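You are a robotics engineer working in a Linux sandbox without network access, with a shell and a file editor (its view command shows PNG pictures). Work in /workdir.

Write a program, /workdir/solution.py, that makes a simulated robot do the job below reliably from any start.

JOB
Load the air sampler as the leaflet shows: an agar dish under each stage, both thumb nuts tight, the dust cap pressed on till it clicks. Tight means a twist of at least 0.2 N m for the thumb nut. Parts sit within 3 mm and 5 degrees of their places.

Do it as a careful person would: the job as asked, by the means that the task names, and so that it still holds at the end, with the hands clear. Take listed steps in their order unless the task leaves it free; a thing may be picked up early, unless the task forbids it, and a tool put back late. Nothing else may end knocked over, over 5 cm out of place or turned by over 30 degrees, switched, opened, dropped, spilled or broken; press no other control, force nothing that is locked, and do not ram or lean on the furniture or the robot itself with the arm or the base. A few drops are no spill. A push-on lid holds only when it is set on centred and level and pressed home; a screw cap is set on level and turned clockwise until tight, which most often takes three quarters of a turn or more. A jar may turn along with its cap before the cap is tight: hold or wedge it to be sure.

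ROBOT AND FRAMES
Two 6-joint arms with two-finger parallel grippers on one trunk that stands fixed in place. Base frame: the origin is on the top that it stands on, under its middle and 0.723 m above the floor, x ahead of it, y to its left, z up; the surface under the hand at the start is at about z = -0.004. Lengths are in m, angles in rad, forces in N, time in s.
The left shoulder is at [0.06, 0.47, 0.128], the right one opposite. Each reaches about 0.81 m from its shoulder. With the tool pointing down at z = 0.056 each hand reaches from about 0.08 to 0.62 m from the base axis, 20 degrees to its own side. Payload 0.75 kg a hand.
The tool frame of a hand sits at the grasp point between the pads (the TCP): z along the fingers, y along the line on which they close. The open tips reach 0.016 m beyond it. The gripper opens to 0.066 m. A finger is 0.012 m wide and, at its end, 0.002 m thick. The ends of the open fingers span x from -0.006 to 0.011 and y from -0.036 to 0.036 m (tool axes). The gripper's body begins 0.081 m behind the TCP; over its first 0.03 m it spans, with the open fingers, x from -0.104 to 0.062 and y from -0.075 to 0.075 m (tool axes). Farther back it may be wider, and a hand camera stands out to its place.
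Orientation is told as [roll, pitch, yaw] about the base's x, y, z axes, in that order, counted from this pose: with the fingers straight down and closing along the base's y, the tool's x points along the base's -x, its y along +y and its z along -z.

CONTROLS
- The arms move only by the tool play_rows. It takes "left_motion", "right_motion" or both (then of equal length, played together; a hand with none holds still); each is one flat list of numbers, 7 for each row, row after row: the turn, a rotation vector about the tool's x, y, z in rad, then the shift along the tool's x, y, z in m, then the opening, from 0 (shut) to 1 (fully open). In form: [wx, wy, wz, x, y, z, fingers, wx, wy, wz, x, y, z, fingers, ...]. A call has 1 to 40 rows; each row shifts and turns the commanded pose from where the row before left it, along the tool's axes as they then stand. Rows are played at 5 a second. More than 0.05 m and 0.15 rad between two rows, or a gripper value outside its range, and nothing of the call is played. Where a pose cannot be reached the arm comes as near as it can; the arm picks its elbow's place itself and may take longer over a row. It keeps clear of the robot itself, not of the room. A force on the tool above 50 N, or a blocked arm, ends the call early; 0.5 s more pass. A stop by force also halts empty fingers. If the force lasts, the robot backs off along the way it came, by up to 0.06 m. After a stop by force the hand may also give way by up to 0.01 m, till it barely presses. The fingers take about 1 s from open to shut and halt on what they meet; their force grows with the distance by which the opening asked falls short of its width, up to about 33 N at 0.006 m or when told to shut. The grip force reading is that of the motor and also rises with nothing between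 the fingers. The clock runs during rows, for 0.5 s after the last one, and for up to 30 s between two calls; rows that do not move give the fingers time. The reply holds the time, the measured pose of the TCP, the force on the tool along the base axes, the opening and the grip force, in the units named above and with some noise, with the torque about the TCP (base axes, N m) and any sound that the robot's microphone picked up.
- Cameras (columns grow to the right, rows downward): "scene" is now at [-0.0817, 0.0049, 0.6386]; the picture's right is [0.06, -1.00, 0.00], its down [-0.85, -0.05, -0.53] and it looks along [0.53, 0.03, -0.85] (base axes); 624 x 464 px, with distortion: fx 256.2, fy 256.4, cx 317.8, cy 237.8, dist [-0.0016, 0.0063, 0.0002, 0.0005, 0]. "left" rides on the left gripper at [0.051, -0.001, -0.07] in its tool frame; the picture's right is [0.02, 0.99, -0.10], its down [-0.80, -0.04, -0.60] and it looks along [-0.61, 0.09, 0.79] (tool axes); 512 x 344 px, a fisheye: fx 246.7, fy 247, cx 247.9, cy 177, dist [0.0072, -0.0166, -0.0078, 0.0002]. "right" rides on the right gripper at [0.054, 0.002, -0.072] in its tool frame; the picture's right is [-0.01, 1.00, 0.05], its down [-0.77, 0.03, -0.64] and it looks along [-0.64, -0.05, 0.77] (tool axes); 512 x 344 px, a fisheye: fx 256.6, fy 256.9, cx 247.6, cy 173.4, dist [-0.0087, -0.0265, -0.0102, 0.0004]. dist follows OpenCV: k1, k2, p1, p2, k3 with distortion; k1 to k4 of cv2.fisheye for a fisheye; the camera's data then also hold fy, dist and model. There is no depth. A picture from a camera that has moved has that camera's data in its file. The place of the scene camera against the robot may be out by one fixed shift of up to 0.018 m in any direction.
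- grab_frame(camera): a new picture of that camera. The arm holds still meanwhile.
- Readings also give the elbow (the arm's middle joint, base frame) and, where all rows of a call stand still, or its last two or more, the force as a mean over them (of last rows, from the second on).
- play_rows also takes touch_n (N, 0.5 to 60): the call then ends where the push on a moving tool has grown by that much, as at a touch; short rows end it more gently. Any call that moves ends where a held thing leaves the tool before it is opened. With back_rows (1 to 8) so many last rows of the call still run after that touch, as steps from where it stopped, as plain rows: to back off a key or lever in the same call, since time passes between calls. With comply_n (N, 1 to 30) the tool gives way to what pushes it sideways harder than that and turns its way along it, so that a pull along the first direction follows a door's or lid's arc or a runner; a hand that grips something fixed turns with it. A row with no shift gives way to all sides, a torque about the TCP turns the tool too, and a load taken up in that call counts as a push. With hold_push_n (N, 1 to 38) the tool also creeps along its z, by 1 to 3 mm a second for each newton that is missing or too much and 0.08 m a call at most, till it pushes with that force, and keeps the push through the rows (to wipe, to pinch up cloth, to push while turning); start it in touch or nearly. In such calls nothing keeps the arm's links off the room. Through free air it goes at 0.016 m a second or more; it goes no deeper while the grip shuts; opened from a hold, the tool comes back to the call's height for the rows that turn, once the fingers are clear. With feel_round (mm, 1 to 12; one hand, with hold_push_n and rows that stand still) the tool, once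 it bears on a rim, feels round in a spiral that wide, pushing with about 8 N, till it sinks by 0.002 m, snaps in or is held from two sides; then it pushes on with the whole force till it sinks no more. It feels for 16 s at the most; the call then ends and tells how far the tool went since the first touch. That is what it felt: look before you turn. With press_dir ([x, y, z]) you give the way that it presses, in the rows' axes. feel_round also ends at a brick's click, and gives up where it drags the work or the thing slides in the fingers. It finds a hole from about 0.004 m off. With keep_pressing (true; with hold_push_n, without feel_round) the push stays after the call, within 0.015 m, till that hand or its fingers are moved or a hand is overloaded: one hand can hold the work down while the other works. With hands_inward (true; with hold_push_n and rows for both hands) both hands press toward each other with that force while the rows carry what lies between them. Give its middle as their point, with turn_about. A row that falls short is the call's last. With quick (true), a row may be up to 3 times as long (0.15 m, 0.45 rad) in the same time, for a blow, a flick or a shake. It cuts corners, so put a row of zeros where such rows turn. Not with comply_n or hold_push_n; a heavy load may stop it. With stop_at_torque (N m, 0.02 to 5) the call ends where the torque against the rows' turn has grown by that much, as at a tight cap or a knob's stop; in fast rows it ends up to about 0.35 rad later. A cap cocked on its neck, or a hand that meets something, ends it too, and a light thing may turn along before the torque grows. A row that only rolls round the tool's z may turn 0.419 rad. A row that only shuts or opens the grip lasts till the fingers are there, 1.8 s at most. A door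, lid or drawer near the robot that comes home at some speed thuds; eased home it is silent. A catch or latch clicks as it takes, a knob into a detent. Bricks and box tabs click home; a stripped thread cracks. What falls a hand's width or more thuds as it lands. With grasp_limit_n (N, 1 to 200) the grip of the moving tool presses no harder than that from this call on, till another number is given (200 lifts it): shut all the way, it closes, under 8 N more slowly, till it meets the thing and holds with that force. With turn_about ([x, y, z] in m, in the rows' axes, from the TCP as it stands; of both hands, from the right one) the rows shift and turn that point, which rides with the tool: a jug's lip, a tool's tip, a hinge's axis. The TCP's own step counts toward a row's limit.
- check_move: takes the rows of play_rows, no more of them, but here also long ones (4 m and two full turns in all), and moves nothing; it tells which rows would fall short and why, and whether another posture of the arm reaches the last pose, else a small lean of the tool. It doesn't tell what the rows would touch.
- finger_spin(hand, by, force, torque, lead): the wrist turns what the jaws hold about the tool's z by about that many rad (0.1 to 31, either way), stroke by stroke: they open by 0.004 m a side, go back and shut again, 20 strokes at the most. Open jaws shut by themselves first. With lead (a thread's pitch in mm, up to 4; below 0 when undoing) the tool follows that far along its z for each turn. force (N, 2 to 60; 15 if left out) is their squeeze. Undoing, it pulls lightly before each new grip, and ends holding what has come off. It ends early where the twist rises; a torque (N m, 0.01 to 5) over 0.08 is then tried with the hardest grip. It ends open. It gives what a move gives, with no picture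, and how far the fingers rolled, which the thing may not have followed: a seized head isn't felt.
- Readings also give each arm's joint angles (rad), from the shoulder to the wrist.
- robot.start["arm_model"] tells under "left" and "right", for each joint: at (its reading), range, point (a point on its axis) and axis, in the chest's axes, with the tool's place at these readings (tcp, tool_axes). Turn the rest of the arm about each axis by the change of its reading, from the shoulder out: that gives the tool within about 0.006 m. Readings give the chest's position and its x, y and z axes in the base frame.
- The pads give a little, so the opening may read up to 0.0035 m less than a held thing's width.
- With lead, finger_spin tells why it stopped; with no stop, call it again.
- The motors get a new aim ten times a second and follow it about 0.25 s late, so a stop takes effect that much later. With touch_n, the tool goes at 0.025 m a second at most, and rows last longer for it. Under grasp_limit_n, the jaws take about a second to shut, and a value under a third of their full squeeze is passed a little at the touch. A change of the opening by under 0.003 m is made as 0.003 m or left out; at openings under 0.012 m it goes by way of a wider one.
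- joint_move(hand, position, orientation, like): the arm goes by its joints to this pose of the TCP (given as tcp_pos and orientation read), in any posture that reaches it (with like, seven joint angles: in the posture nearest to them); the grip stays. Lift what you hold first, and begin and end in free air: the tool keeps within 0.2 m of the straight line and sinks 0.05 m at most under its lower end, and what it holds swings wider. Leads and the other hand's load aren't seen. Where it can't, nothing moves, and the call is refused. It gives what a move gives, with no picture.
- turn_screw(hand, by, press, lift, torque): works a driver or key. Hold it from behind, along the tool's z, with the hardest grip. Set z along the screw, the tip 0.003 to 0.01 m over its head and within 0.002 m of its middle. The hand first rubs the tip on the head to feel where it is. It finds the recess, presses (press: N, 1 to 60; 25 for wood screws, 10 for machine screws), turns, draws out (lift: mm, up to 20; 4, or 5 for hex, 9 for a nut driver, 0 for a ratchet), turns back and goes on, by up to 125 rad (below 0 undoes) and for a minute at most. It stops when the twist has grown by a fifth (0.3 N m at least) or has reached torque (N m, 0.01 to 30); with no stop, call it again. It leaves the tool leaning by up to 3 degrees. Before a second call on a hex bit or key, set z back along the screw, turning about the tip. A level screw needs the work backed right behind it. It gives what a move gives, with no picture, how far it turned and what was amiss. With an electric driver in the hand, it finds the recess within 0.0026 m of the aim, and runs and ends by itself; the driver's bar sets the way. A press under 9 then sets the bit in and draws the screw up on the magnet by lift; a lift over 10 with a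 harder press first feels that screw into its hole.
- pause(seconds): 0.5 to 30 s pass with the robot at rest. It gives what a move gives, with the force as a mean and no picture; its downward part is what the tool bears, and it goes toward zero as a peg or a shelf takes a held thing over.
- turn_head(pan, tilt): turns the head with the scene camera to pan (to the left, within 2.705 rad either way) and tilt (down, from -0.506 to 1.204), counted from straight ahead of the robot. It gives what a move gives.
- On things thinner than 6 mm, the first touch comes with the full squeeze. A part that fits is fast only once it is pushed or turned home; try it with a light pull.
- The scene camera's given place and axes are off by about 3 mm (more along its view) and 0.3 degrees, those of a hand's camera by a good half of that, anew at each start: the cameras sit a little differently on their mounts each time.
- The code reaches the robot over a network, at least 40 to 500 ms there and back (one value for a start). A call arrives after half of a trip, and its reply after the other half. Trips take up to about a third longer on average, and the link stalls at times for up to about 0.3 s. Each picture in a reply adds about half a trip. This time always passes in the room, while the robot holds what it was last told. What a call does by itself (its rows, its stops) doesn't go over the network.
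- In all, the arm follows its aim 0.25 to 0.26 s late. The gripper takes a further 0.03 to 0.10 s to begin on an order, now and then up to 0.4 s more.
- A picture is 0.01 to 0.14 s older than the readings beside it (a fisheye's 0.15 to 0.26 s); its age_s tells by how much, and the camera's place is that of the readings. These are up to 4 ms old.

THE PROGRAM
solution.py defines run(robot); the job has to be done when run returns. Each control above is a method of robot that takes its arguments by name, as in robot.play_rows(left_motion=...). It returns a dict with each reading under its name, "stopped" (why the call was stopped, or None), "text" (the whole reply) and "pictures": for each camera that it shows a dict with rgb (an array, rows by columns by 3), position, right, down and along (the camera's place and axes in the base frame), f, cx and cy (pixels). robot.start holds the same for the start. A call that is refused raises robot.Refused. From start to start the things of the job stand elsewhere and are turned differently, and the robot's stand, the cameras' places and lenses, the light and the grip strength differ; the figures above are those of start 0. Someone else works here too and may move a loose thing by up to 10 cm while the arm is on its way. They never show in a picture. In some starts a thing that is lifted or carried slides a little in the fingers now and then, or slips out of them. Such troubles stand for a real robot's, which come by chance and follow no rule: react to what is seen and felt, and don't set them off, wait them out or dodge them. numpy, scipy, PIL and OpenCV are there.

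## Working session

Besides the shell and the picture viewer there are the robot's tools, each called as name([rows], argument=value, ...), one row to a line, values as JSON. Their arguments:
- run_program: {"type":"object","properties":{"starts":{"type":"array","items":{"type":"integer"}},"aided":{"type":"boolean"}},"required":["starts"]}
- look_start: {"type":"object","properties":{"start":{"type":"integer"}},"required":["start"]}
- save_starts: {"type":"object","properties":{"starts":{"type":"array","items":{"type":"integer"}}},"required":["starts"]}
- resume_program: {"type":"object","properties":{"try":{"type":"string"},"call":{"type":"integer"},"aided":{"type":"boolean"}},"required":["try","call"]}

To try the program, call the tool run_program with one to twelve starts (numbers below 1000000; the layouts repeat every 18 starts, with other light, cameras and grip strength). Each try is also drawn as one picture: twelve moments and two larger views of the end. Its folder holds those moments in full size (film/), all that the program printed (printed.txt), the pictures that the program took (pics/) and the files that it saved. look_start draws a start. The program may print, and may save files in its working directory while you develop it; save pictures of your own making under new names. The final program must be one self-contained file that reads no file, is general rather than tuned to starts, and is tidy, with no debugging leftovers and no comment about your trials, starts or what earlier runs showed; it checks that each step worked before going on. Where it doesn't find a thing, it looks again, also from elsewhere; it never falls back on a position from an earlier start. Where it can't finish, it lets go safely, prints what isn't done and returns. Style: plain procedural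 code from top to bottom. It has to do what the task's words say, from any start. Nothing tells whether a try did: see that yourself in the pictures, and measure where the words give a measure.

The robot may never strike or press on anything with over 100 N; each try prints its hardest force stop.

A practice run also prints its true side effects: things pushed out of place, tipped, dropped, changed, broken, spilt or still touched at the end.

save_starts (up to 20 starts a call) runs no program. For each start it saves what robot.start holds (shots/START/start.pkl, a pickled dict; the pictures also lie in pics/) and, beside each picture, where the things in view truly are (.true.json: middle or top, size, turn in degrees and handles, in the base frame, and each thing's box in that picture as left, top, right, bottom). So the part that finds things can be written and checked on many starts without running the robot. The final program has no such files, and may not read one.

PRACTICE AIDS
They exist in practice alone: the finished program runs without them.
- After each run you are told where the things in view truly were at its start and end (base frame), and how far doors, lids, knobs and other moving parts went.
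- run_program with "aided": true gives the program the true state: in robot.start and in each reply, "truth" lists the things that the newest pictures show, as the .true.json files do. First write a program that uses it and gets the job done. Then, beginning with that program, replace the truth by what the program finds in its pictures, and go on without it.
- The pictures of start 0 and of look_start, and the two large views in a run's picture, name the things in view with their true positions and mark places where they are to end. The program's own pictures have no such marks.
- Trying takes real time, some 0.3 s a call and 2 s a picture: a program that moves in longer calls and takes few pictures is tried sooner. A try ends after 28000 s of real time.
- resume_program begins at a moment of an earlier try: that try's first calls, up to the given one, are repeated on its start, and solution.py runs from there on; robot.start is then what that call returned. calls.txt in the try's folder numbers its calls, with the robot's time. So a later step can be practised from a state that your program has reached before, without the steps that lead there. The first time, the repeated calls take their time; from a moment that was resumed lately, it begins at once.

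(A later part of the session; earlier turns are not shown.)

```bash
cd /workdir && cat src/2_filter.py src/3_vision.py
```

```text
# ---------------------------------------------------------------------------------------------
# The estimate: one state vector (world.state) with its covariance (world.doubt)
# ---------------------------------------------------------------------------------------------

def unknowns(spread):
    """Add unknowns with these standard deviations to the state and return their indices."""
    index = len(world.state) + np.arange(len(spread))
    world.state = np.pad(world.state, (0, len(spread)))
    world.doubt = np.pad(world.doubt, (0, len(spread)))
    loosen(index, spread)
    return index


def loosen(index, spread):
    world.doubt[index, index] += np.square(spread)


def spread_of(across, height, tilt, spin):
    return np.array([across, across, height, tilt, tilt, spin])


def new_thing(kind):
    return SimpleNamespace(kind=kind, base=None, seat=None, hue=None, last_place=None, turn=np.eye(3),
                           index=unknowns(np.zeros(6)))


def put(thing, base, local, spread):
    """Start a thing's estimate anew: at a local pose on the table, on the sampler or in a hand."""
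    thing.base, thing.turn = base, local[:3, :3].copy()
    world.state[thing.index] = np.concatenate([local[:3, 3], np.zeros(3)])
    world.doubt[thing.index, :] = world.doubt[:, thing.index] = 0
    loosen(thing.index, spread)


def forget(part):
    part.last_place, part.base, part.seat = where(part)[:3, 3], None, None


def scale():
    """Metres per nominal mm along a thing's x, y and z."""
    return MM * np.exp(world.state[world.size][[0, 0, 1]])


def table_height():
    return world.state[world.table[0]]


def true_tool(arm, joints=None):
    """Where the tool truly is when the motors read these angles."""
    joints = arm.joints if joints is None else joints
    state = world.state
    bent = joints + state[arm.offsets] + state[arm.sag] * weight_torques(arm, joints)
    return pose(state[arm.footing]) @ forward(arm, bent) @ from_vector(state[arm.wobble])


def joints_for(arm, tool):
    """What the motors read when the tool truly has this pose."""
    joints = wanted = inverse(arm, pose(-world.state[arm.footing]) @ tool
                              @ inv(from_vector(world.state[arm.wobble])))
    for _ in range(3):
        joints = wanted - world.state[arm.offsets] - world.state[arm.sag] * weight_torques(arm, joints)
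    return joints


def where(thing):
    vector = world.state[thing.index]
    local = displaced(pose(turn=thing.turn), vector)
    if thing.base == "table":
        return raised(local, table_height())
    if thing.base == "sampler":
        return where(world.sampler) @ pose(vector[:3] * scale() / MM, local[:3, :3])
    return true_tool(world.arms[thing.base]) @ local


def camera_pose(view):
    if view.camera == "scene":
        return (pose(world.state[world.head_shift]) @ view.given
                @ from_vector(world.state[world.head_mount]))
    arm = world.arms[view.camera]
    return true_tool(arm, view.joints) @ arm.bracket @ from_vector(world.state[arm.mount])


def let_wobble(arm):
    """The part of an arm's error that its model lacks is forgotten as the arm moves on."""
    kept = np.exp(-norm(arm.joints - arm.last_seen_at) / 0.8 - 0.01)
    world.state[arm.wobble] *= kept
    world.doubt[arm.wobble, :] *= kept
    world.doubt[:, arm.wobble] *= kept
    loosen(arm.wobble, np.sqrt(1 - kept ** 2) * spread_of(0.8 * MM, 0.8 * MM, 0.003, 0.003))
    arm.last_seen_at = arm.joints


def expectation(view, thing):
    """A thing's pose before the camera, and how that pose and its size depend on the state."""
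    camera, place = camera_pose(view), where(thing)
    seen = inv(camera) @ place
    slopes = np.zeros((8, len(world.state)))
    slopes[[6, 7], world.size] = thing.kind != "fingers", thing.kind in ("sampler", "cone")
    of_camera = world.errors[view.camera]
    of_thing = np.concatenate([thing.index, world.errors[thing.base]])
    for i in np.union1d(of_camera, of_thing):
        world.state[i] += 1e-6
        moved = (inv(camera_pose(view) if i in of_camera else camera)
                 @ (where(thing) if i in of_thing else place))
        world.state[i] -= 1e-6
        turn = moved[:3, :3] @ seen[:3, :3].T
        slopes[:6, i] = np.concatenate([(moved - seen)[:3, 3], turn[[2, 0, 1], [1, 2, 0]]]) / 1e-6
    return seen, slopes


def believe(match):
    """The Kalman step for a fitted outline."""
    cross = world.doubt @ match.slopes.T
    weight = inv(np.eye(8) + match.information @ (match.slopes @ cross + match.floor))
    world.state += cross @ weight @ match.pull
    gain = weight @ match.information
    world.doubt -= cross @ (gain + gain.T) @ cross.T / 2


def set_up(robot):
    start = robot.start
    vars(world).clear()
    world.robot, world.state, world.doubt = robot, np.zeros(0), np.zeros((0, 0))
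    world.random = np.random.default_rng(0)
    world.table, world.size = unknowns([0.008]), unknowns([0.07, 0.07])
    world.head_shift = unknowns([0.008] * 3)
    world.head_mount = unknowns(spread_of(0.002, 0.004, 0.005, 0.005))
    world.sampler = new_thing("sampler")
    world.parts = [new_thing(kind) for kind in ["dish"] * 6 + STAGES + ["bar", "cap", "nut", "nut", "cone"]]
    world.fingers = new_thing("fingers")
    world.leaflet, world.clutter, world.heard = None, [], ""
    world.to_do, world.failures, world.mistakes = None, 0, []
    world.errors = {"scene": np.concatenate([world.head_shift, world.head_mount]), "table": world.table,
                    "sampler": np.concatenate([world.table, world.size, world.sampler.index])}
    world.arms = {}
    for name, side in (("left", -1), ("right", 1)):
        arm = SimpleNamespace(
            name=name, side=side, shoulder=np.array([0.06, -0.47 * side, 0.128]), grip=1.0, way=np.zeros(6),
            wariness=0.0, offsets=unknowns([0.012, 0.015, 0.02, 0.035, 0.035, 0.035]),
            sag=unknowns([1e-5, 0.002, 0.004, 0.008, 0.008, 1e-5]), footing=unknowns([0.003] * 3),
            wobble=unknowns(spread_of(0.8 * MM, 0.8 * MM, 0.003, 0.003)),
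            mount=unknowns(spread_of(MM, 2.2 * MM, 0.002, 0.0025)))
        world.arms[name] = arm
        world.errors[name] = np.arange(arm.offsets[0], arm.mount[-1] + 1)
    take_readings(start)
    for arm in world.arms.values():
        arm.bracket = inv(forward(arm, arm.joints)) @ given_pose(start["pictures"][arm.name])
        arm.last_seen_at = arm.aim = arm.joints


def take_readings(reply):
    for name, arm in world.arms.items():
        turn = Rotation.from_euler("xyz", reply[name + "_orientation"]).as_matrix() @ FINGERS_DOWN
        arm.joints = inverse(arm, pose(reply[name + "_tcp_pos"], turn))
        arm.posture, arm.opening = reply[name + "_joint angles"], reply[name + "_opening"]
        arm.force, arm.twist = reply[name + "_contact_force"], -turn[:, 2] @ reply[name + "_wrist_torque"]
    world.heard += str(reply.get("heard", ""))
    return reply


# ---------------------------------------------------------------------------------------------
# Pictures: cameras, ray casting and the fit of a thing's outline
# ---------------------------------------------------------------------------------------------

# From RGB to brightness (given less weight, for the shading) and two colour differences.
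OPPONENT = np.array([[0.3, 0.3, 0.3], [0.707, -0.707, 0.0], [0.408, 0.408, -0.816]], np.float32)


def given_pose(picture):
    left, _, right = np.linalg.svd(np.array([picture["right"], picture["down"], picture["along"]]).T)
    return pose(picture["position"], left @ right)


def distort(lens, flat):
    """Apply the lens to ideal picture coordinates (for a fisheye, angles off its axis)."""
    k = lens["dist"]
    r2 = np.minimum((flat ** 2).sum(-1, keepdims=True), 2.0 if lens["model"] == "fisheye" else 4.0)
    if lens["model"] == "fisheye":
        return flat * (1 + r2 * (k[0] + r2 * (k[1] + r2 * (k[2] + r2 * k[3]))))
    skew = np.array([k[3], k[2]])
    return flat * (1 + r2 * (k[0] + r2 * (k[1] + r2 * k[4])) + 2 * flat @ skew[:, None]) + r2 * skew


def project(view, points):
    """Pixels of points that are given in the camera's frame."""
    flat = points[..., :2] / np.maximum(points[..., 2:], 1e-3)
    if view.lens["model"] == "fisheye":
        off_axis = norm(points[..., :2], axis=-1, keepdims=True)
        flat = unit(points[..., :2]) * np.arctan2(off_axis, points[..., 2:])
    return distort(view.lens, flat) * view.focal + view.centre


def rays(view, pixels):
    flat = wanted = (pixels - view.centre) / view.focal
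    for _ in range(10):
        flat = flat + wanted - distort(view.lens, flat)
    if view.lens["model"] == "fisheye":
        angle = norm(flat, axis=-1, keepdims=True)
        return np.concatenate([unit(flat) * np.sin(angle), np.cos(angle)], -1)
    return unit(np.concatenate([flat, np.ones_like(flat[..., :1])], -1))


def sample(image, pixels):
    return cv2.remap(image, pixels.astype(np.float32), None, cv2.INTER_LINEAR)


def finger_points(corners, side, opening):
    return (corners * MM + [0, opening / 2, 0]) * [1, side, 1]


def make_view(camera, picture):
    rgb = np.asarray(picture["rgb"], np.float32)
    view = SimpleNamespace(camera=camera, lens=picture, given=given_pose(picture), colours=rgb @ OPPONENT.T,
                           focal=np.array([picture["f"], picture["fy"]]),
                           centre=np.array([picture["cx"], picture["cy"]]), levels={})
    hue, saturation, value = cv2.split(cv2.cvtColor(cv2.GaussianBlur(rgb, (0, 0), 0.6), cv2.COLOR_RGB2HSV))
    bluish = (abs(hue - 205) < 22) & (value > 90) & (saturation * value > 22) & (saturation < 0.58)
    table = [np.median(plane[bluish]) for plane in (hue, saturation, value)] if bluish.sum() > 500 else [205, 0.3, 180]
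    view.hsv = np.dstack([np.interp(hue, [0, 160, table[0], 235, 360], [0, 160, 205, 235, 360]),
                          np.interp(saturation, [0, table[1], 0.65, 1], [0, 0.3, 0.65, 1]),
                          value / table[2]]).astype(np.float32)
    tints = np.reshape(list(PAINTS.values()), (1, -1, 3, 2)).mean(-1) * [1, 1, table[2]]
    view.tints = cv2.cvtColor(np.float32(np.where(tints < 0, tints + 360, tints)), cv2.COLOR_HSV2RGB)[0] @ OPPONENT.T
    view.frame = np.zeros(rgb.shape[:2], np.float32)
    cv2.fillConvexPoly(view.frame, cv2.convexHull(cv2.findNonZero(np.uint8(value > 30))), 1)
    view.frame = cv2.erode(view.frame, np.ones((9, 9)), borderValue=0)
    view.free = view.frame.copy()
    if camera != "scene":
        arm = world.arms[camera]
        view.joints = arm.joints = inverse(arm, view.given @ inv(arm.bracket))
        corners = np.vstack([FINGER_OUTLINE, FINGER_ROOT, FINGER_OUTLINE[:1]])
        rim = np.linspace(corners[:-1], corners[1:], 8, axis=1).reshape(-1, 3)
        for side in (-1, 1):
            points = carry(inv(camera_pose(view)) @ true_tool(arm), finger_points(rim, side, arm.opening))
            pixels = np.int32(project(view, points).round())
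            cv2.fillPoly(view.free, [pixels], 0)
            cv2.polylines(view.free, [pixels], True, 0, 9)
    for arm in world.arms.values():
        let_wobble(arm)
    loosen(world.size, [0.0004, 0.0008])
    return view


def likeness(view, paint):
    """How well each pixel goes with a paint, from 0 to 1."""
    if paint == "hole":
        return np.clip(cv2.morphologyEx(view.hsv[..., 2], cv2.MORPH_BLACKHAT, np.ones((15, 15))) / 0.3, 0, 1)
    low, high = np.reshape(PAINTS[paint], (3, 2)).T
    off = view.hsv - (low + high) / 2
    off[..., 0] = (off[..., 0] + 180) % 360 - 180
    beyond = (abs(off) - (high - low) / 2) / [5, 0.08, 0.1]
    return np.clip(1 - beyond, 0, 1).prod(-1).astype(np.float32)


def through_round(eye, ways, radius, flare=0.0):
    """Where rays enter and leave an endless upright cylinder or cone (radius at the eye's height)."""
    growth = flare * ways[:, 2]
    a = (ways[:, :2] ** 2).sum(1) - growth ** 2 + 1e-12
    b = ways[:, :2] @ eye[:2] - radius * growth
    square = b * b - a * (eye[:2] @ eye[:2] - radius ** 2)
    root = np.sqrt(np.maximum(square, 0))
    enter = np.where((a < 0) & (growth < 0), -np.inf, (-b - root) / a)
    leave = np.where((a < 0) & (growth > 0), np.inf, (-b + root) / a)
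    return np.where(square > 0, enter, np.inf), leave


def first_hit(solid, eye, ways):
    eye = eye - [0, solid.y, 0]
    corners = np.array([[-solid.a, -solid.b, solid.foot], [solid.a, solid.b, solid.top]])
    near, far = np.sort((corners[:, None] - eye) / (ways + 1e-12), axis=0)
    if solid.square:
        enter, leave = near.max(1), far.min(1)
    else:
        flare = (solid.b - solid.a) / (solid.top - solid.foot)
        enter, leave = through_round(eye, ways, solid.a + flare * (eye[2] - solid.foot), flare)
        enter, leave = np.maximum(enter, near[:, 2]), np.minimum(leave, far[:, 2])
    for y, radius in solid.bores:
        into, out = through_round(eye - [0, y, 0], ways, radius)
        enter = np.where((into < enter) & (enter < out), out, enter)
    return np.where((enter > 0) & (enter < leave), enter, np.inf)


def known_things():
    return [thing for thing in [world.sampler] + world.parts if thing.base]


def cast(view, pixels, things):
    """The distance and the paint that these things would show at the pixels."""
    camera = camera_pose(view)
    ways = rays(view, pixels.reshape(-1, 2)) @ camera[:3, :3].T
    depth, paint = np.full(len(ways), np.inf), np.full(len(ways), PAINT["table"])
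    for thing in things:
        place = where(thing)
        eye, local = (camera[:3, 3] - place[:3, 3]) @ place[:3, :3] / scale(), ways @ place[:3, :3] / scale()
        extent = max(np.hypot(abs(s.y) + np.hypot(s.a, s.b), s.top) for s in SHAPES[thing.kind])
        if eye @ eye - ((unit(local) @ eye) ** 2).max(initial=0) < extent ** 2:
            for solid in SHAPES[thing.kind]:
                hit = first_hit(solid, eye, local)
                paint[hit < depth] = PAINT[solid.paint]
                depth = np.minimum(depth, hit)
    return depth.reshape(pixels.shape[:-1]), paint.reshape(pixels.shape[:-1])


def line_edge(start, end, spacing):
    """An edge is given as rows of a point and the edge's direction there."""
    count = int(np.clip(norm(end - start) / spacing, 0, 24))
    points = start + np.outer((np.arange(count) + 0.5) / max(count, 1), end - start)
    return np.hstack([points, np.tile(unit(end - start), (count, 1))])


def circle_edge(y, z, radius, spacing):
    count = int(np.clip(2 * np.pi * radius / spacing, 10, 90))
    turns = about(2, np.arange(count) * 2 * np.pi / count)
    return np.hstack([radius * turns[:, :, 0] + [0, y, z], turns[:, :, 1]])


def solid_edges(solid, eye, spacing):
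    levels = [(solid.top, solid.b), (solid.foot, solid.a)][:2 if solid.top - solid.foot > 1 else 1]
    edges = [circle_edge(solid.y + y, z, radius, spacing) for y, radius in solid.bores for z, _ in levels]
    if solid.square:
        corners = np.array([[1, 1, 0], [1, -1, 0], [-1, -1, 0], [-1, 1, 0]]) * [solid.a, solid.b, 0.0]
        for corner, following in zip(corners, np.roll(corners, 1, axis=0)):
            edges += [line_edge(corner + UP * z, following + UP * z, spacing) for z, _ in levels]
            edges.append(line_edge(corner + UP * solid.foot, corner + UP * solid.top, spacing))
        return edges
    edges += [circle_edge(solid.y, z, radius, spacing) for z, radius in levels]
    eye = eye - [0, solid.y, 0]
    at_eye = solid.a + (solid.b - solid.a) * (eye[2] - solid.foot) / (solid.top - solid.foot)
    if abs(at_eye) < norm(eye[:2]):
        for side in (-1, 1):
            out = about(2, heading(eye) + side * np.arccos(at_eye / norm(eye[:2])))[:, 0]
            edges.append(line_edge(out * solid.a + [0, solid.y, solid.foot],
                                   out * solid.b + [0, solid.y, solid.top], spacing))
    return edges


def normals_of(view, seen, edges):
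    pixels = project(view, carry(seen, edges[:, :3]))
    along = unit(project(view, carry(seen, edges[:, :3] + 1e-5 * unit(edges[:, 3:]))) - pixels)
    return pixels, along[:, ::-1] * [1, -1]


def outline(view, thing, seen):
    """The thing's edges that are in sight and part two paints, and the colour step across each."""
    if thing.kind == "fingers":
        edges = []
        for side in (-1, 1):
            corners = finger_points(FINGER_OUTLINE, side, world.arms[view.camera].opening)[::side]
            edges += [line_edge(a, b, 1.2 * MM) for a, b in zip(corners[:-1], corners[1:])]
        edges = np.vstack(edges)
        edges = edges[sample(view.frame, normals_of(view, seen, edges)[0][None])[0] > 0.99]
        return edges, np.tile([60.0, 0, 0, 0], (len(edges), 1))
    eye = inv(seen)[:3, 3] / scale()
    edges = []
    for solid in SHAPES[thing.kind]:
        edges += solid_edges(solid, eye, 3 * norm(eye - [0, solid.y, solid.top]) / view.focal[0])
    edges = np.vstack(edges) * np.tile(scale(), 2)
    pixels, normals = normals_of(view, seen, edges)
    depth, paint = cast(view, pixels + np.multiply.outer([0, -0.5, 0.5], normals), known_things())
    shown = ((depth[0] > norm(carry(seen, edges[:, :3]), axis=1) - MM) & (paint[1] != paint[2])
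             & (sample(view.free, pixels[None])[0] > 0.99))
    if thing.kind == "dish":
        shown &= (paint[1:] == PAINT["agar"]).any(0)
    pale = (paint[1:] == PAINT["table"]).any(0) & (thing.kind in ("cap", "cone") and view.camera != "scene")
    return edges[shown], np.column_stack([view.tints[paint[2]] - view.tints[paint[1]], pale])[shown]


PALE = [0.3, 1.0]
def strength(rise, step):
    """How far a change of colour goes with a step; shade and backdrop may reverse a pale thing's."""
    signed = (rise * unit(step[..., :3])).sum(-1)
    return np.where(step[..., 3], np.maximum(signed, PALE[0] * norm(rise, axis=-1) - PALE[1]), signed)


def likely_shifts(view, pixels, normals, steps, doubt):
    """Scores and shifts in the picture, within the doubt, at which the outline meets most edges."""
    reach = int(np.clip(3.5 * np.sqrt(np.linalg.eigvalsh(doubt)[-1]), 2, 60))
    stride = 1 + reach // 25
    axis = np.arange(-reach, reach + 1, stride)
    shifts = np.stack(np.meshgrid(axis, axis), -1)
    score = np.zeros(shifts.shape[:2], np.float32)
    some = slice(None, None, 1 + len(pixels) // 120)
    for pixel, normal, step in zip(pixels[some], normals[some], steps[some]):
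        across = (0.5 + stride) * normal
        rise = sample(view.colours, pixel + across + shifts) - sample(view.colours, pixel - across + shifts)
        score += np.clip(strength(rise, step) / (0.5 * norm(step) + 5), -0.3, 1) / len(pixels[some])
    score -= 0.01 * (shifts @ inv(doubt + np.eye(2)) * shifts).sum(-1)
    peaks = (score >= cv2.dilate(score, np.ones((5, 5)))) & (score >= score.max() - 0.15)
    return zip(score[peaks], shifts[peaks])


def first_guesses(view, seen, edges, steps, prior):
    """Where to begin the fit: a search over shifts and over the most doubtful change of shape."""
    pixels, normals = normals_of(view, seen, edges)
    slopes = pixel_slopes(view, seen, edges)
    drift, across = slopes.mean(0), (slopes * normals[..., None]).sum(1)
    doubt = drift @ prior @ drift.T
    by_shift = prior @ drift.T @ inv(doubt + 0.3 * np.eye(2))
    coupled = across @ (prior - by_shift @ drift @ prior)
    spreads = np.sqrt(abs((coupled * across).sum(1)))
    count = int(min(spreads.max() / 1.8, 5))
    guesses = []
    for multiple in np.arange(-count, count + 1) * 2.5 / (count + 0.5):
        change = multiple * coupled[spreads.argmax()] / spreads.max()
        for score, shift in likely_shifts(view, pixels + slopes @ change, normals, steps, doubt):
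            guesses.append((score - 0.003 * multiple ** 2, change + by_shift @ shift))
    guesses.sort(key=lambda guess: -guess[0])
    return [change for score, change in guesses[:3] if score > guesses[0][0] - 0.15]


def nearest_edges(view, pixels, normals, steps, reach):
    """For each outline point, the distance along its normal to a like edge, and its clearness."""
    offsets = np.arange(-reach - 1.5, reach + 1.6, 0.5)
    line = pixels[:, None] + offsets[:, None] * normals[:, None]
    along = normals[:, None, ::-1] * [1, -1]
    profile = sum(sample(view.colours, line + k * along) for k in (-1, 0, 1)) / 3
    rise = strength((profile[:, 4:] + profile[:, 3:-1] - profile[:, 1:-3] - profile[:, :-4]) / 3, steps[:, None])
    offsets, before, here, after = offsets[3:-3], rise[:, :-2], rise[:, 1:-1], rise[:, 2:]
    peaks = np.maximum(here, 0) * (here >= before) * (here > after)
    best = np.arange(len(pixels)), (peaks * np.exp(-(offsets / reach) ** 2)).argmax(1)
    fine = (after - before)[best] / np.maximum((2 * here - before - after)[best], 1e-6) / 4
    clearness = np.clip((peaks[best] - 1.5) / (0.08 * norm(steps, axis=1) + 1.5), 0, 1)
    return offsets[best[1]] + np.clip(fine, -0.5, 0.5), clearness


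def pixel_slopes(view, seen, edges):
    """How the edges' pixels move with the thing's shift, turn, width and height."""
    points = carry(seen, edges[:, :3])
    moves = [np.tile(axis, (len(edges), 1)) for axis in np.eye(3)]
    moves += [np.cross(axis, points - seen[:3, 3]) for axis in np.eye(3)]
    moves += [edges[:, :3] * grown @ seen[:3, :3].T for grown in ([1, 1, 0], [0, 0, 1])]
    return np.moveaxis(project(view, points + 1e-6 * np.array(moves)) - project(view, points), 0, -1) / 1e-6


def refine(view, seen, edges, steps, prior, change):
    """Pull the outline onto the picture's edges by robust least squares."""
    firmness = inv(prior)
    for reach in (6, 4, 3, 2, 2):
        now, grown = displaced(seen, change), edges * np.exp(change[[6, 6, 7, 6, 6, 7]])
        pixels, normals = normals_of(view, now, grown)
        slopes = (pixel_slopes(view, now, grown) * normals[..., None]).sum(1)
        offsets, clearness = nearest_edges(view, pixels, normals, steps, reach)
        step = np.zeros(8)
        for tolerance in np.geomspace(reach, 0.4 * reach, 5):
            weights = clearness / (1 + ((offsets - slopes @ step) / tolerance) ** 2) ** 2
            information = slopes.T @ (slopes * weights[:, None]) * min(3, 150 / len(edges))
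            pull = slopes.T @ (weights * offsets) * min(3, 150 / len(edges))
            step = solve(information + firmness, pull - firmness @ change)
        change = change + step
    quality = np.mean(clearness * (abs(offsets - slopes @ step) < 1))
    return SimpleNamespace(change=change, prior=prior, information=information, quality=quality,
                           pull=(information + firmness) @ change,
                           surprise=np.sqrt(change @ firmness @ change), pixels=pixels)


def fit(view, thing):
    """Fit a thing's outline near its expected place; None if too little of it is in sight."""
    seen = inv(camera_pose(view)) @ where(thing)
    edges, steps = outline(view, thing, seen)
    if len(edges) < 10:
        return None
    seen, slopes = expectation(view, thing)
    pixels = project(view, carry(seen, edges[:, :3]))
    middle = carry(seen, edges[:, :3]).mean(0)
    blur = 0.2 / norm(pixels.std(0)) + 5 / norm(pixels.std(0)) ** 2
    floor = np.diag(np.square([0.001 * norm(middle)] * 3 + [min(2 * blur, 0.1)] * 3 + [min(blur, 0.12), min(3 * blur, 0.15)]))
    floor *= 0.01 if thing.kind == "fingers" else 1
    prior = floor + slopes @ world.doubt @ slopes.T
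    matches = []
    for change in first_guesses(view, seen, edges, steps, prior):
        match = refine(view, seen, edges, steps, prior, change)
        if abs(match.pixels - pixels).max() > 2.5:
            anew = outline_after(view, thing, slopes, match)
            match = refine(view, seen, *anew, prior, match.change) if len(anew[0]) >= 10 else match
        match.slopes, match.floor = slopes, floor
        matches.append(match)
    return max(matches, key=lambda match: match.quality - 0.005 * match.surprise ** 2)


def outline_after(view, thing, slopes, match):
    """The outline as it would be if the match were believed, at the present size."""
    state, size = world.state, scale()
    world.state = state + world.doubt @ slopes.T @ solve(match.prior, match.change)
    edges, steps = outline(view, thing, inv(camera_pose(view)) @ where(thing))
    if thing.kind != "fingers":
        edges = edges * np.tile(size / scale(), 2)
    world.state = state
    return edges, steps


def convincing(match, kind):
    least = {"cone": 0.3, "sampler": 0.45}.get(kind, 0.6)
    return bool(match and match.quality > least and match.surprise < 5.5)


def measure(view, thing):
    """Update the estimate from a thing's outline: True if seen, False if missing, None if hidden."""
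    match = fit(view, thing)
    if convincing(match, thing.kind):
        believe(match)
    return match and convincing(match, thing.kind)
```

```bash
cd /workdir && cat src/4_find.py
```

```text
# ---------------------------------------------------------------------------------------------
# Finding things on the table
# ---------------------------------------------------------------------------------------------

CELL = 2.5 * MM
TABLE_GRID = np.stack(np.meshgrid(np.arange(-0.12, 0.8, CELL), np.arange(-0.8, 0.8, CELL), 0.0,
                                  indexing="ij"), -1)[:, :, 0].astype(np.float32)


def laid_flat(view, image, height):
    """An image as seen from straight above, true to scale at a height over the table."""
    level = round(height / (4 * MM))
    if level not in view.levels:
        seen = inv(camera_pose(view)) @ pose(UP * (table_height() + level * 4 * MM))
        view.levels[level] = project(view, carry(seen, TABLE_GRID)).astype(np.float32)
    return sample(image, view.levels[level])


def share(image, stencil):
    return cv2.filter2D(image, -1, np.float32(stencil) / stencil.sum())


def unexplained(view):
    """The pixels that show neither a finger, nor a known thing, nor the leaflet."""
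    bodies = [carry(where(thing), np.vstack(solid_edges(solid, UP, 4.0))[:, :3] * scale())
              for thing in known_things() for solid in SHAPES[thing.kind]]
    if world.leaflet is not None:
        bodies.append(on_leaflet(np.linspace(0, 1, 12), np.linspace(0, 1, 12)).reshape(-1, 3))
    spare = view.free.copy()
    for points in (carry(inv(camera_pose(view)), body) for body in bodies):
        if (points[:, 2] > 0.01).any():
            hull = cv2.convexHull(np.int32(project(view, points[points[:, 2] > 0.01]).round().clip(-9999, 9999)))
            cv2.fillConvexPoly(spare, hull, 0)
            cv2.polylines(spare, [hull], True, 0, 2)
    return spare


def plan_view(kind, spin):
    """The stencil and the height of each telling paint of a thing, as seen from above."""
    solids = [solid for solid in SHAPES[kind] if solid.paint not in ("rod", "clear")]
    half = int(max(np.hypot(solid.a, solid.b) for solid in solids) * scale()[0] / CELL) + 10
    cells = np.moveaxis(np.mgrid[-half:half + 1, -half:half + 1, :1], 0, -1).reshape(-1, 3)
    eye = 1e5 * UP
    ways = unit(cells * CELL / scale() @ about(2, spin) - eye)
    hits = np.array([first_hit(solid, eye, ways) for solid in solids]).reshape(-1, 2 * half + 1, 2 * half + 1)
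    paints = np.where(np.isfinite(hits.min(0)), np.array([s.paint for s in solids])[hits.argmin(0)], "")
    return [(paint, paints == paint, (eye[2] - hits.min(0)[paints == paint].mean()) * scale()[2])
            for paint in dict.fromkeys(solid.paint for solid in solids) if (paints == paint).sum() > 12]


def candidates(view, kind, count):
    """The poses on the table at which the picture's colours go best with a kind of thing."""
    spare = unexplained(view)
    table = laid_flat(view, likeness(view, "table") * spare, 0)
    ground = laid_flat(view, spare if kind == "bar" else spare * (1 - likeness(view, "black")), 0)
    spins = np.arange(-np.pi / 2, np.pi / 2, np.pi / 24) if SHAPES[kind][0].square else [0.0]
    flats, scores = {}, []
    for spin in spins:
        areas = plan_view(kind, spin)
        gap = cv2.distanceTransform(1 - np.uint8(sum(stencil for _, stencil, _ in areas)), cv2.DIST_L2, 3)
        around = (gap > 3.5) & (gap < 9)
        score = np.minimum(share(table, around) / (share(ground, around) + 0.05), 1) ** 2
        for paint, stencil, height in areas:
            if paint not in flats:
                flats[paint] = cv2.dilate(laid_flat(view, likeness(view, paint) * spare, height), None)
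            score = score * share(flats[paint], stencil)
        scores.append(score)
    best = cv2.GaussianBlur(np.max(scores, axis=0), (0, 0), 0.8)
    rows, columns = np.nonzero((best >= cv2.dilate(best, np.ones((15, 15)))) & (best > 0.05))
    order = np.argsort(-best[rows, columns])[:count]
    return [(best[i, j], pose(TABLE_GRID[i, j], about(2, spins[np.argmax([s[i, j] for s in scores])])))
            for i, j in zip(rows[order], columns[order])]


def hue_of(view, stage):
    ring = carry(where(stage), circle_edge(0, STAGE_STEP, 28, 2)[:, :3] * scale())
    pixels = project(view, carry(inv(camera_pose(view)), ring))[None].round()
    hue, saturation, _ = sample(view.hsv, pixels)[0].T
    weights = sample(likeness(view, stage.kind), pixels)[0] * saturation ** 2 + 1e-9
    return np.average((hue + 180) % 360 - 180, weights=weights)


def search(view, least, fallen=False):
    """Look all over a picture for the things whose place is not known; fallen ones may lie askew."""
    spread = spread_of(6 * MM, 5 * MM, 0.12, 0.08) if fallen else spread_of(5 * MM, 0.1 * MM, 0.001, 0.06)
    for kind in ["sampler"] + STAGES + ["dish", "bar", "cap", "nut", "cone"]:
        missing = [thing for thing in [world.sampler] + world.parts if thing.kind == kind and not thing.base]
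        for score, place in candidates(view, kind, len(missing) + 3) if missing else []:
            mistakes = sum(kind == other and norm(place[:2, 3] - at[:2]) < 0.012 for other, at in world.mistakes)
            if missing and score > least and mistakes < 2:
                put(missing[0], "table", place, spread)
                match = fit(view, missing[0])
                if convincing(match, kind):
                    loosen(missing[0].index[:2], 0.1)
                    believe(match)
                    missing[0].hue = hue_of(view, missing[0]) if kind in ("red", "orange") else None
                    note("found", kind, view.camera, score, match.quality, where(missing[0])[:3, 3] * 1e3, np.degrees(lean(where(missing[0]))))
                    missing.pop(0)
                else:
                    missing[0].base = None
    # The light shifts all hues alike, so red and orange are told apart by comparing the two.
    alike = sorted((part for part in world.parts if part.hue is not None), key=lambda part: part.hue)
    if len(alike) == 2:
        for part, kind in zip(alike, ("red", "orange")):
            part.kind, part.hue = kind, None


def find_leaflet(view):
    """The corners of the leaflet, clockwise from top left: a pale rectangle that stands on the table."""
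    camera, sheets = camera_pose(view), []
    paleness = view.hsv[..., 2] * (1 - view.hsv[..., 1]) ** 2
    for least in np.arange(0.6, 1.3, 0.05):
        for contour in cv2.findContours(np.uint8(paleness > least), cv2.RETR_EXTERNAL, cv2.CHAIN_APPROX_NONE)[0]:
            if cv2.contourArea(contour) > 5000:
                filled = cv2.drawContours(np.uint8(0 * paleness), [contour], 0, 1, -1)
                inside = np.argwhere(cv2.morphologyEx(filled, cv2.MORPH_OPEN, np.ones((7, 7))))[:, ::-1]
                pixels = inside[(inside @ [[-1, 1, 1, -1], [-1, -1, 1, 1]]).argmax(0)]
                ways = rays(view, pixels) @ camera[:3, :3].T
                ways[:3] *= (np.linalg.pinv(ways[:3].T * [1, -1, 1]) @ ways[3])[:, None]
                corners = camera[:3, 3] + ways * (table_height() - camera[2, 3]) / ways[2:, 2].mean()
                across, upward = corners[2] - corners[3], corners[0] - corners[3]
                flaw = (abs(unit(across)[2]) + abs(unit(across) @ unit(upward))
                        + abs(cv2.contourArea(pixels) / len(inside) - 1))
                if flaw < 0.2 and 0.3 < norm(across) < 0.6 and unit(upward)[2] > 0.6:
                    sheets.append((flaw - np.log(len(inside)), corners))
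    return min(sheets, key=lambda sheet: sheet[0], default=[None])[-1]


def on_leaflet(across, down):
    """A grid of points on the leaflet, at these fractions of its width and height."""
    top_left, top_right, _, foot_left = world.leaflet
    return top_left + across[:, None] * (top_right - top_left) + down[:, None, None] * (foot_left - top_left)


def read_leaflet(view):
    """The stages from the bottom up, by the hue of the one that each of panels 2 to 7 adds."""
    def colours(across, down):
        pixels = project(view, carry(inv(camera_pose(view)), on_leaflet(across, down)))
        return np.float32(sample(view.lens["rgb"], pixels)).reshape(-1, 3)

    span = np.linspace(-0.05, 0.05, 15)
    paper = np.percentile(colours(0.5 + 9 * span, 0.5 + 9 * span), 70, axis=0)
    hues = []
    for row, column in (divmod(panel, 5) for panel in range(1, 7)):
        patch = colours(0.114 + 0.193 * column + span, 0.26 + 0.29 * row + span) / paper
        tint = np.average(patch, axis=0, weights=(np.ptp(patch, axis=1) / (patch.max(1) + 0.1)) ** 4 + 1e-9)
        hues.append((cv2.cvtColor(np.float32([[tint]]), cv2.COLOR_RGB2HSV)[0, 0, 0] + 45) % 360)
    return [STAGES[sum(other > hue for other in hues)] for hue in hues]


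def clear_pixels(view):
    """The pixels that show the bare table or a known thing, and all those that the table spans."""
    smooth = cv2.GaussianBlur(view.colours, (0, 0), 1.2)
    edgy = norm(cv2.morphologyEx(smooth, cv2.MORPH_GRADIENT, np.ones((3, 3))), axis=2) > 0.04 * smooth[..., 0]
    known = cv2.dilate(view.free - unexplained(view), np.ones((9, 9))) > 0
    plain = cv2.erode(np.uint8((likeness(view, "table") > 0.3) & ~edgy | known & (view.camera == "scene")), None)
    _, regions, stats, _ = cv2.connectedComponentsWithStats(plain, connectivity=4)
    bare = np.uint8(regions == 1 + np.argmax([*stats[1:, cv2.CC_STAT_AREA], 0]))
    table = 0 * bare
    if view.camera == "scene":
        table = cv2.erode(cv2.fillConvexPoly(table, cv2.convexHull(cv2.findNonZero(bare)), 1), np.ones((5, 5)))
        sheet = np.int32(project(view, carry(inv(camera_pose(view)), world.leaflet)))
        cv2.polylines(cv2.fillConvexPoly(bare, sheet, 1), [sheet], True, 1, 9)
    return cv2.erode(cv2.dilate(bare, np.ones((9, 9))), np.ones((5, 5))) * view.free, table


def carve(view, points):
    """Drop those points of the clutter that a picture shows to be air, and all that would then float."""
    pixels = project(view, carry(inv(camera_pose(view)), points))
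    columns, rows = np.int32(pixels.round()).clip(0, np.array(view.free.shape[::-1]) - 1).T
    points = points[clear_pixels(view)[0][rows, columns] < 0.5]
    cells = np.int32(((points - points.min(0, initial=1)) / [6 * CELL, 6 * CELL, 0.01]).round())
    filled = np.zeros(cells.max(0, initial=0) + 1)
    filled[tuple(cells.T)] = 1
    lumps = label(filled)[0][tuple(cells.T)]
    return points[np.isin(lumps, lumps[points[:, 2] < 0.08])]


def find_clutter(view):
    """Points that fill whatever else stands on the table, and some of the room behind it."""
    clear, table = clear_pixels(view)
    grid = TABLE_GRID[::6, ::6]
    feet, heights = grid.reshape(-1, 3) + UP * table_height(), np.arange(0, 0.395, 0.01)
    points = feet[:, None] + heights[:, None] * UP
    camera = camera_pose(view)
    columns = project(view, carry(inv(camera), points))
    tops = 0.01 * np.cumprod(sample(clear, columns) < 0.5, axis=1).sum(1)
    nearer = project(view, carry(inv(camera), feet + 0.105 * unit((camera[:3, 3] - feet) * [1, 1, 0])))
    robot = cv2.dilate(likeness(view, "black"), np.ones((9, 9)))
    stands = ((tops > 0.085) & (sample(table, columns)[:, 0] > 0) & (sample(clear, nearer[None])[0] > 0.5)
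              & ((sample(robot, columns)[:, :6].mean(1) < 0.5) | (feet[:, 0] > 0.24))
              & (norm(feet[:, :2], axis=1) > 0.1) & (norm(abs(feet - [0.06, 0, 0])[:, :2] - [0, 0.47], axis=1) > 0.145))
    with_overhang = cv2.dilate((tops * stands).reshape(grid.shape[:2]), None).reshape(-1, 1)
    return carve(view, points[heights < with_overhang - 0.005])


def keep_clear_of(lumps):
    """Cover the leaflet and the points of the clutter with upright cylinders (x, y, radius, top)."""
    sheet = on_leaflet(np.linspace(0, 1, 22), np.linspace(0, 1, 20)).reshape(-1, 3)
    tops = {(x, y): z for x, y, z in sorted(lumps.tolist())}
    world.lumps = lumps
    world.clutter = ([(x + 0.01, y, 0.016, z) for x, y, z in sheet]
                     + [(x, y, 0.007, z) for (x, y), z in tops.items() if z > 0.05])
```

```bash
cd /workdir && cat src/5_motion.py
```

```text
# ---------------------------------------------------------------------------------------------
# Moving the soft arms
# ---------------------------------------------------------------------------------------------

PARKED = np.array([0.1, -0.5, 1.3, 0.0, 1.7, 0.1])

# Cylinders (radius, top) that cover the foot of an arm.
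FOOT = np.array([[0.105, 0.085], [0.055, 0.15]])

# Tiny steps are followed exactly only along with a larger move, such as this turn of the wrist.
WIGGLE = np.array([0, 0, 0, 0, 0, 0.025])

# Balls (x, y, z, radius in mm, tool frame) that cover the hand; a finger's y counts from its pad.
FINGER_BALLS = np.array([[3.5 + side * x, y, z, radius] for side in (-1, 1) for x, y, z, radius in [
    (3.5, 1, 15, 2), (4.5, 3, 7, 4), (6.5, 5, -3, 6), (8.5, 9, -17, 9), (12, 15, -36, 13), (11, 22, -60, 18)]])
BODY_BALLS = np.array([[x, y, -93, 14] for x in (-20, 12) for y in range(-63, 64, 18)]
                      + [[x, y, z, 18] for x in (-90, -65) for y in (-7, 7) for z in (-104, -126)]
                      + [[-38, 0, -119, 18], [34, 0, -79, 16], [50, 0, -79, 16]]
                      + [[0, 0, z, 40] for z in (-135, -165, -200)])


def lead(arm, joints, way):
    """Where friction and weight leave each joint, counted from its aim, after a move that way."""
    torques = weight_torques(arm, joints)
    friction = np.array([2.5, 8, 9, 4, 4, 3]) + np.array([0, 1.4, 0, 0, 0, 0]) * abs(torques)
    return 0.001 * (np.array([0, 2.8, 1.3, 0, 0, 0]) * torques - way * friction)


def synchronise(arm, aim):
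    """Rows only add to the arm's aim; this sets it outright, at or near the pose that it is in."""
    arm.aim = aim
    tool = arm.commanded = forward(arm, aim)
    try:
        take_readings(world.robot.joint_move(
            hand=arm.name, position=tool[:3, 3].tolist(), like=arm.posture,
            orientation=Rotation.from_matrix(tool[:3, :3] @ FINGERS_DOWN).as_euler("xyz").tolist()))
    except world.robot.Refused:
        take_readings(world.robot.pause(seconds=0.5))


def rows_through(arm, aims):
    """Rows are taken to four decimals, so each makes up for the rounding of the one before."""
    rows = []
    for before, after in zip([arm.aim] + aims, aims):
        for count in range(1, 200):
            tools = forward(arm, np.linspace(before, after, count + 1))
            moves = np.array([difference(*pair) for pair in zip(tools[1:], tools)])
            if norm(moves[:, :3], axis=1).max() < 0.049 and norm(moves[:, 3:], axis=1).max() < 0.148:
                break
        for tool in tools[1:]:
            move = difference(inv(arm.commanded) @ tool, pose()).round(4)
            arm.commanded = arm.commanded @ from_vector(move)
            rows.append([*move[3:], *move[:3], arm.grip])
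    return rows


def play(arm, aims, still=0, **options):
    """Send the aim through these joint angles; a call that is cut short is a setback."""
    rows = rows_through(arm, aims) + [[0.0] * 6 + [arm.grip]] * still
    arm.aim = aims[-1] if aims else arm.aim
    for first in range(0, len(rows), 40):
        motion = {arm.name + "_motion": np.ravel(rows[first:first + 40]).tolist()}
        reply = take_readings(world.robot.play_rows(**motion, **options))
        if reply["stopped"] or any("out of reach" in key for key in reply):
            arm.wariness += 0 if reply["stopped"] else 4 * MM
            synchronise(arm, arm.joints)
            raise Setback(reply["stopped"] or f"the {arm.name} hand fell short")


def aims_along(arm, path):
    """Aims that lie ahead of a path of joint angles by what friction holds the joints back."""
    aims = []
    for before, after in zip([arm.joints, *path], path):
        arm.way = np.where(abs(after - before) > 3e-4, np.sign(after - before), arm.way)
        if not aims:
            aims.append(before - lead(arm, before, arm.way))
        aims.append(after - lead(arm, after, arm.way))
    return aims


def follow(arm, path):
    play(arm, aims_along(arm, path))


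def set_grip(arm, opening, **options):
    arm.grip = float(min(opening / FULL_OPENING, 1))
    play(arm, [], still=3, **options)


def glide(arm, *tools, pace=7 * MM):
    """Move the tool along straight lines through these poses."""
    path = []
    for start, tool in zip([true_tool(arm), *tools], tools):
        move = difference(tool, start)
        count = 1 + int(max(norm(move[:3]) / pace, norm(move[3:]) / 0.1))
        path += [joints_for(arm, displaced(start, move * part)) for part in np.arange(1, count + 1) / count]
    follow(arm, np.clip(path, JOINT_LOW - 0.02, JOINT_HIGH + 0.02))


def come_down(arm, tool):
    """Reach a pose from straight above, so that the joints are set to go on downward."""
    glide(arm, raised(tool, 7 * MM), tool, pace=6 * MM)


def nudge(arm, goal, pivot, sink=0.0):
    """Sink a little, while the light wrist joints steer a frame on the tool over its goal."""
    now = true_tool(arm) @ pivot
    off = 0.75 * difference(goal, now)
    step = joints_for(arm, displaced(now, [0, 0, -sink, *off[3:5] * min(sink / 0.008, 0.5), 0]) @ inv(pivot)) - arm.joints
    slopes = np.array([difference(true_tool(arm, arm.joints + 1e-5 * axis) @ pivot, now) / 1e-5
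                       for axis in np.eye(6)[3:]]).T
    step[3:] += solve(slopes[[0, 1, 5]], off[[0, 1, 5]])
    play(arm, [arm.aim + step / 2 + WIGGLE, arm.aim + step - WIGGLE, arm.aim + step])


def centre(arm, goal, pivot, within):
    """Nudge until the frame is over its goal."""
    for _ in range(5):
        off = difference(goal, true_tool(arm) @ pivot)
        if norm(off[:2]) + abs(off[5]) * (0.05 if holds(arm, "bar") else 0.005) < within:
            return
        nudge(arm, goal, pivot)


def bearing(arm):
    """The upward force on the tool that the shoulder and the elbow each feel beyond their friction."""
    elbow, _, tool = links(arm, arm.joints)
    levers = norm((tool[:3, 3] - [arm.shoulder, elbow])[:, :2], axis=1)
    held_back = arm.aim + lead(arm, arm.joints, 1) - arm.joints
    return held_back[1:3] * [265, 227] / np.maximum(levers, 0.3)


def lower(arm, goal, pivot, stride=3.5 * MM, press=5):
    """Go straight down to the goal unless something bears the tool; return the height over it."""
    unborne, owed, relaxed = np.maximum(bearing(arm), 3), 0.0, arm.aim
    height = (true_tool(arm) @ pivot - goal)[2, 3]
    while height > MM:
        if (bearing(arm) - unborne).max() > press or arm.force[2] > 15 + press or owed > (6 + press) * MM:
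            play(arm, [relaxed])
            break
        sink = np.clip(0.6 * (height + owed), 1.3 * MM, stride)
        nudge(arm, goal, pivot, sink)
        before, height = height, (true_tool(arm) @ pivot - goal)[2, 3]
        owed += sink - (before - height)
        if before - height > 0.3 * sink:
            relaxed = arm.aim
        if before - height > 0.6 * sink:
            unborne, owed = np.clip(bearing(arm) + [0, 1.5], 0, 12), 0.0
    return height


def load(arm):
    return next((part for part in world.parts if part.base == arm.name), None)


def holds(arm, kind):
    return any(part.base == arm.name and part.kind == kind for part in world.parts)


def obstacles(but=()):
    """Upright cylinders (x, y, radius, top) that cover all that the hands must not touch."""
    found = [(0, 0, 0.06, 0.12), (-0.01, 0, 0.04, 1.0)] + world.clutter
    found += [(*arm.shoulder[:2], *size) for arm in world.arms.values() for size in FOOT]
    found += [(x, y, 0.008, z) for x, y, z in carry(where(world.sampler), HOSE_BARB * scale())]
    for thing in known_things():
        if thing.base not in world.arms and not any(thing is other for other in but):
            for solid in SHAPES[thing.kind]:
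                radius = 12 if solid.square else max(solid.a, solid.b)
                xs, ys = [np.linspace(9 - half, half - 9, int(half / 9) + 1) if solid.square else [0]
                          for half in (solid.a, solid.b)]
                tops = carry(where(thing), [np.array([x, solid.y + y, solid.top]) * scale() for x in xs for y in ys])
                found += [(x, y, radius * scale()[0], z) for x, y, z in tops if solid.paint not in ("hole", "sieve")]
    return np.array(found, np.float32)


def hand_balls(opening, part=None, pivot=None):
    balls = [BODY_BALLS * MM]
    for side in (-1, 1):
        balls.append(np.column_stack([finger_points(FINGER_BALLS[:, :3], side, opening), FINGER_BALLS[:, 3] * MM]))
    if part:
        rim = np.vstack(solid_edges(SHAPES[part.kind][0]._replace(foot=0, top=1, bores=()), UP, 14))[:, :3]
        underside = carry(pivot, np.vstack([rim, rim * [0.3, 1, 1]]) * scale())
        balls.append(np.column_stack([underside, np.full(len(underside), MM)]))
    return np.vstack(balls)


def gaps_to(cylinders, points):
    beside = np.hypot(points[..., :1] - cylinders[:, 0], points[..., 1:2] - cylinders[:, 1]) - cylinders[:, 2]
    return np.maximum(beside, points[..., 2:] - cylinders[:, 3]).min(2, initial=0.1)


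def clearance(arm, path, balls, cylinders):
    """For each set of joint angles, the arm's least gaps to the cylinders and to the table."""
    elbow, wrist, tool = links(arm, path)
    points = np.float32(np.hstack([carry(tool, balls[:, :3]), np.linspace(wrist, elbow, 6, axis=1),
                                   np.linspace(elbow, arm.shoulder, 5, axis=1)[:, 1:3]]))
    radii = np.float32(np.append(balls[:, 3], [0.04, 0.04, 0.035, 0.035, 0.04, 0.055, 0.03, 0.03]))
    low, high = points.min(1)[:, None] - 0.08, points.max(1)[:, None] + 0.08
    middles, sizes = cylinders[:, :2], cylinders[:, 2:3]
    near = ((middles + sizes > low[..., :2]) & (middles - sizes < high[..., :2])).all(2) & (cylinders[:, 3] > low[..., 2])
    gaps = gaps_to(cylinders[near.any(0)], points) - radii
    # The arm also shies away from its own foot by where its motors believe the hand to be.
    believed = carry(forward(arm, path - world.state[arm.offsets]), balls[:, :3]) - arm.shoulder * [1, 1, 0]
    to_foot = gaps_to(np.pad(FOOT, [(0, 0), (2, 0)]), believed) - balls[:, 3] - arm.wariness
    return np.hstack([gaps, to_foot]).min(1), (points[..., 2] - radii).min(1) - table_height()


def travel(arm, goal):
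    """Go to these joint angles along a short way that keeps clear of everything."""
    part = load(arm)
    balls = hand_balls(max(arm.opening, arm.grip * FULL_OPENING), part, part and inv(true_tool(arm)) @ where(part))
    cylinders = obstacles()
    ends = np.array([arm.joints, goal])
    errors = np.array([inverse(arm, true_tool(arm, joints)) - joints for joints in ends])
    errors = (errors + np.pi) % (2 * np.pi) - np.pi

    def trace(corners):
        corners = np.vstack([ends[0], np.clip(corners, JOINT_LOW, JOINT_HIGH), ends[1]])
        marks = np.append(0, np.cumsum(norm(np.diff(corners, axis=0) * [0.45, 0.4, 0.3, 0.2, 0.2, 0.1], axis=1)))
        along = np.linspace(0, marks[-1], 3 + int(marks[-1] / 0.02))
        path = np.column_stack([np.interp(along, marks, column) for column in corners.T])
        gaps = np.minimum(*clearance(arm, path + np.linspace(*errors, len(path)), balls, cylinders))
        tight = (np.maximum(0.035 - gaps, 0) / 0.012) ** 3 + 50 * np.maximum(lean(forward(arm, path)) - 0.7, 0)
        return SimpleNamespace(corners=corners[1:-1], path=path, gaps=gaps, excess=marks[-1] * tight.mean(),
                               cost=marks[-1] * (1 + tight.mean()))

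    def lifted(joints, height):
        tool = raised(forward(arm, joints), height)
        return np.clip(inverse(arm, tool), JOINT_LOW, JOINT_HIGH)

    best = trace(np.linspace(*ends, 5)[1:-1])
    for height in (0.03, 0.08, 0.15, 0.24):
        if best.excess > 0.05:
            tops = [lifted(joints, height) for joints in ends]
            best = min(best, trace(np.linspace(*tops, 3)), key=lambda way: way.cost)
    needed = min(0.018, best.gaps[0] - 2 * MM, best.gaps[-1] - 2 * MM)
    for attempt in range(500):
        if best.gaps.min() > needed and (best.excess < 0.05 or attempt > 40):
            break
        scatter = world.random.normal(size=(3, 6)) * (world.random.random((3, 1)) < 0.5)
        best = min(best, trace(best.corners + scatter * world.random.choice([0.04, 0.12, 0.4])),
                   key=lambda way: way.cost)
    if best.gaps.min() < min(needed - 2 * MM, 6 * MM):
        raise Setback(f"no clear way for the {arm.name} arm")
    last = len(best.path) - 1
    paces = np.clip(best.gaps / 0.022, 0.5, 2.0)
    stops = [0.0]
    while stops[-1] < last:
        pace = paces[max(int(stops[-1]) - 1, 0):int(stops[-1]) + 4].min()
        stops.append(min(stops[-1] + min(pace, 0.4 + stops[-1] / 2, 0.15 + (last - stops[-1]) / 3), last))
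    follow(arm, np.column_stack([np.interp(stops[1:], np.arange(last + 1), column) for column in best.path.T]))


def parked(arm):
    return abs(arm.joints - PARKED).max() < 0.1


def park(arm):
    """Put an arm out of the way; as long as the room is unknown, by rising first."""
    if not parked(arm) and world.clutter:
        travel(arm, PARKED)
    elif not parked(arm):
        synchronise(arm, arm.joints)
        waist, roll = arm.joints[[0, 5]]
        follow(arm, np.array([[waist, -0.15, 1.12, *PARKED[3:5], roll], [waist, *PARKED[1:5], roll], PARKED]))


def go_to(arm, tool):
    """Take the tool to a pose, once the other arm is out of the way."""
    for other in world.arms.values():
        if other is not arm:
            park(other)
    travel(arm, np.clip(joints_for(arm, tool), JOINT_LOW, JOINT_HIGH))
```

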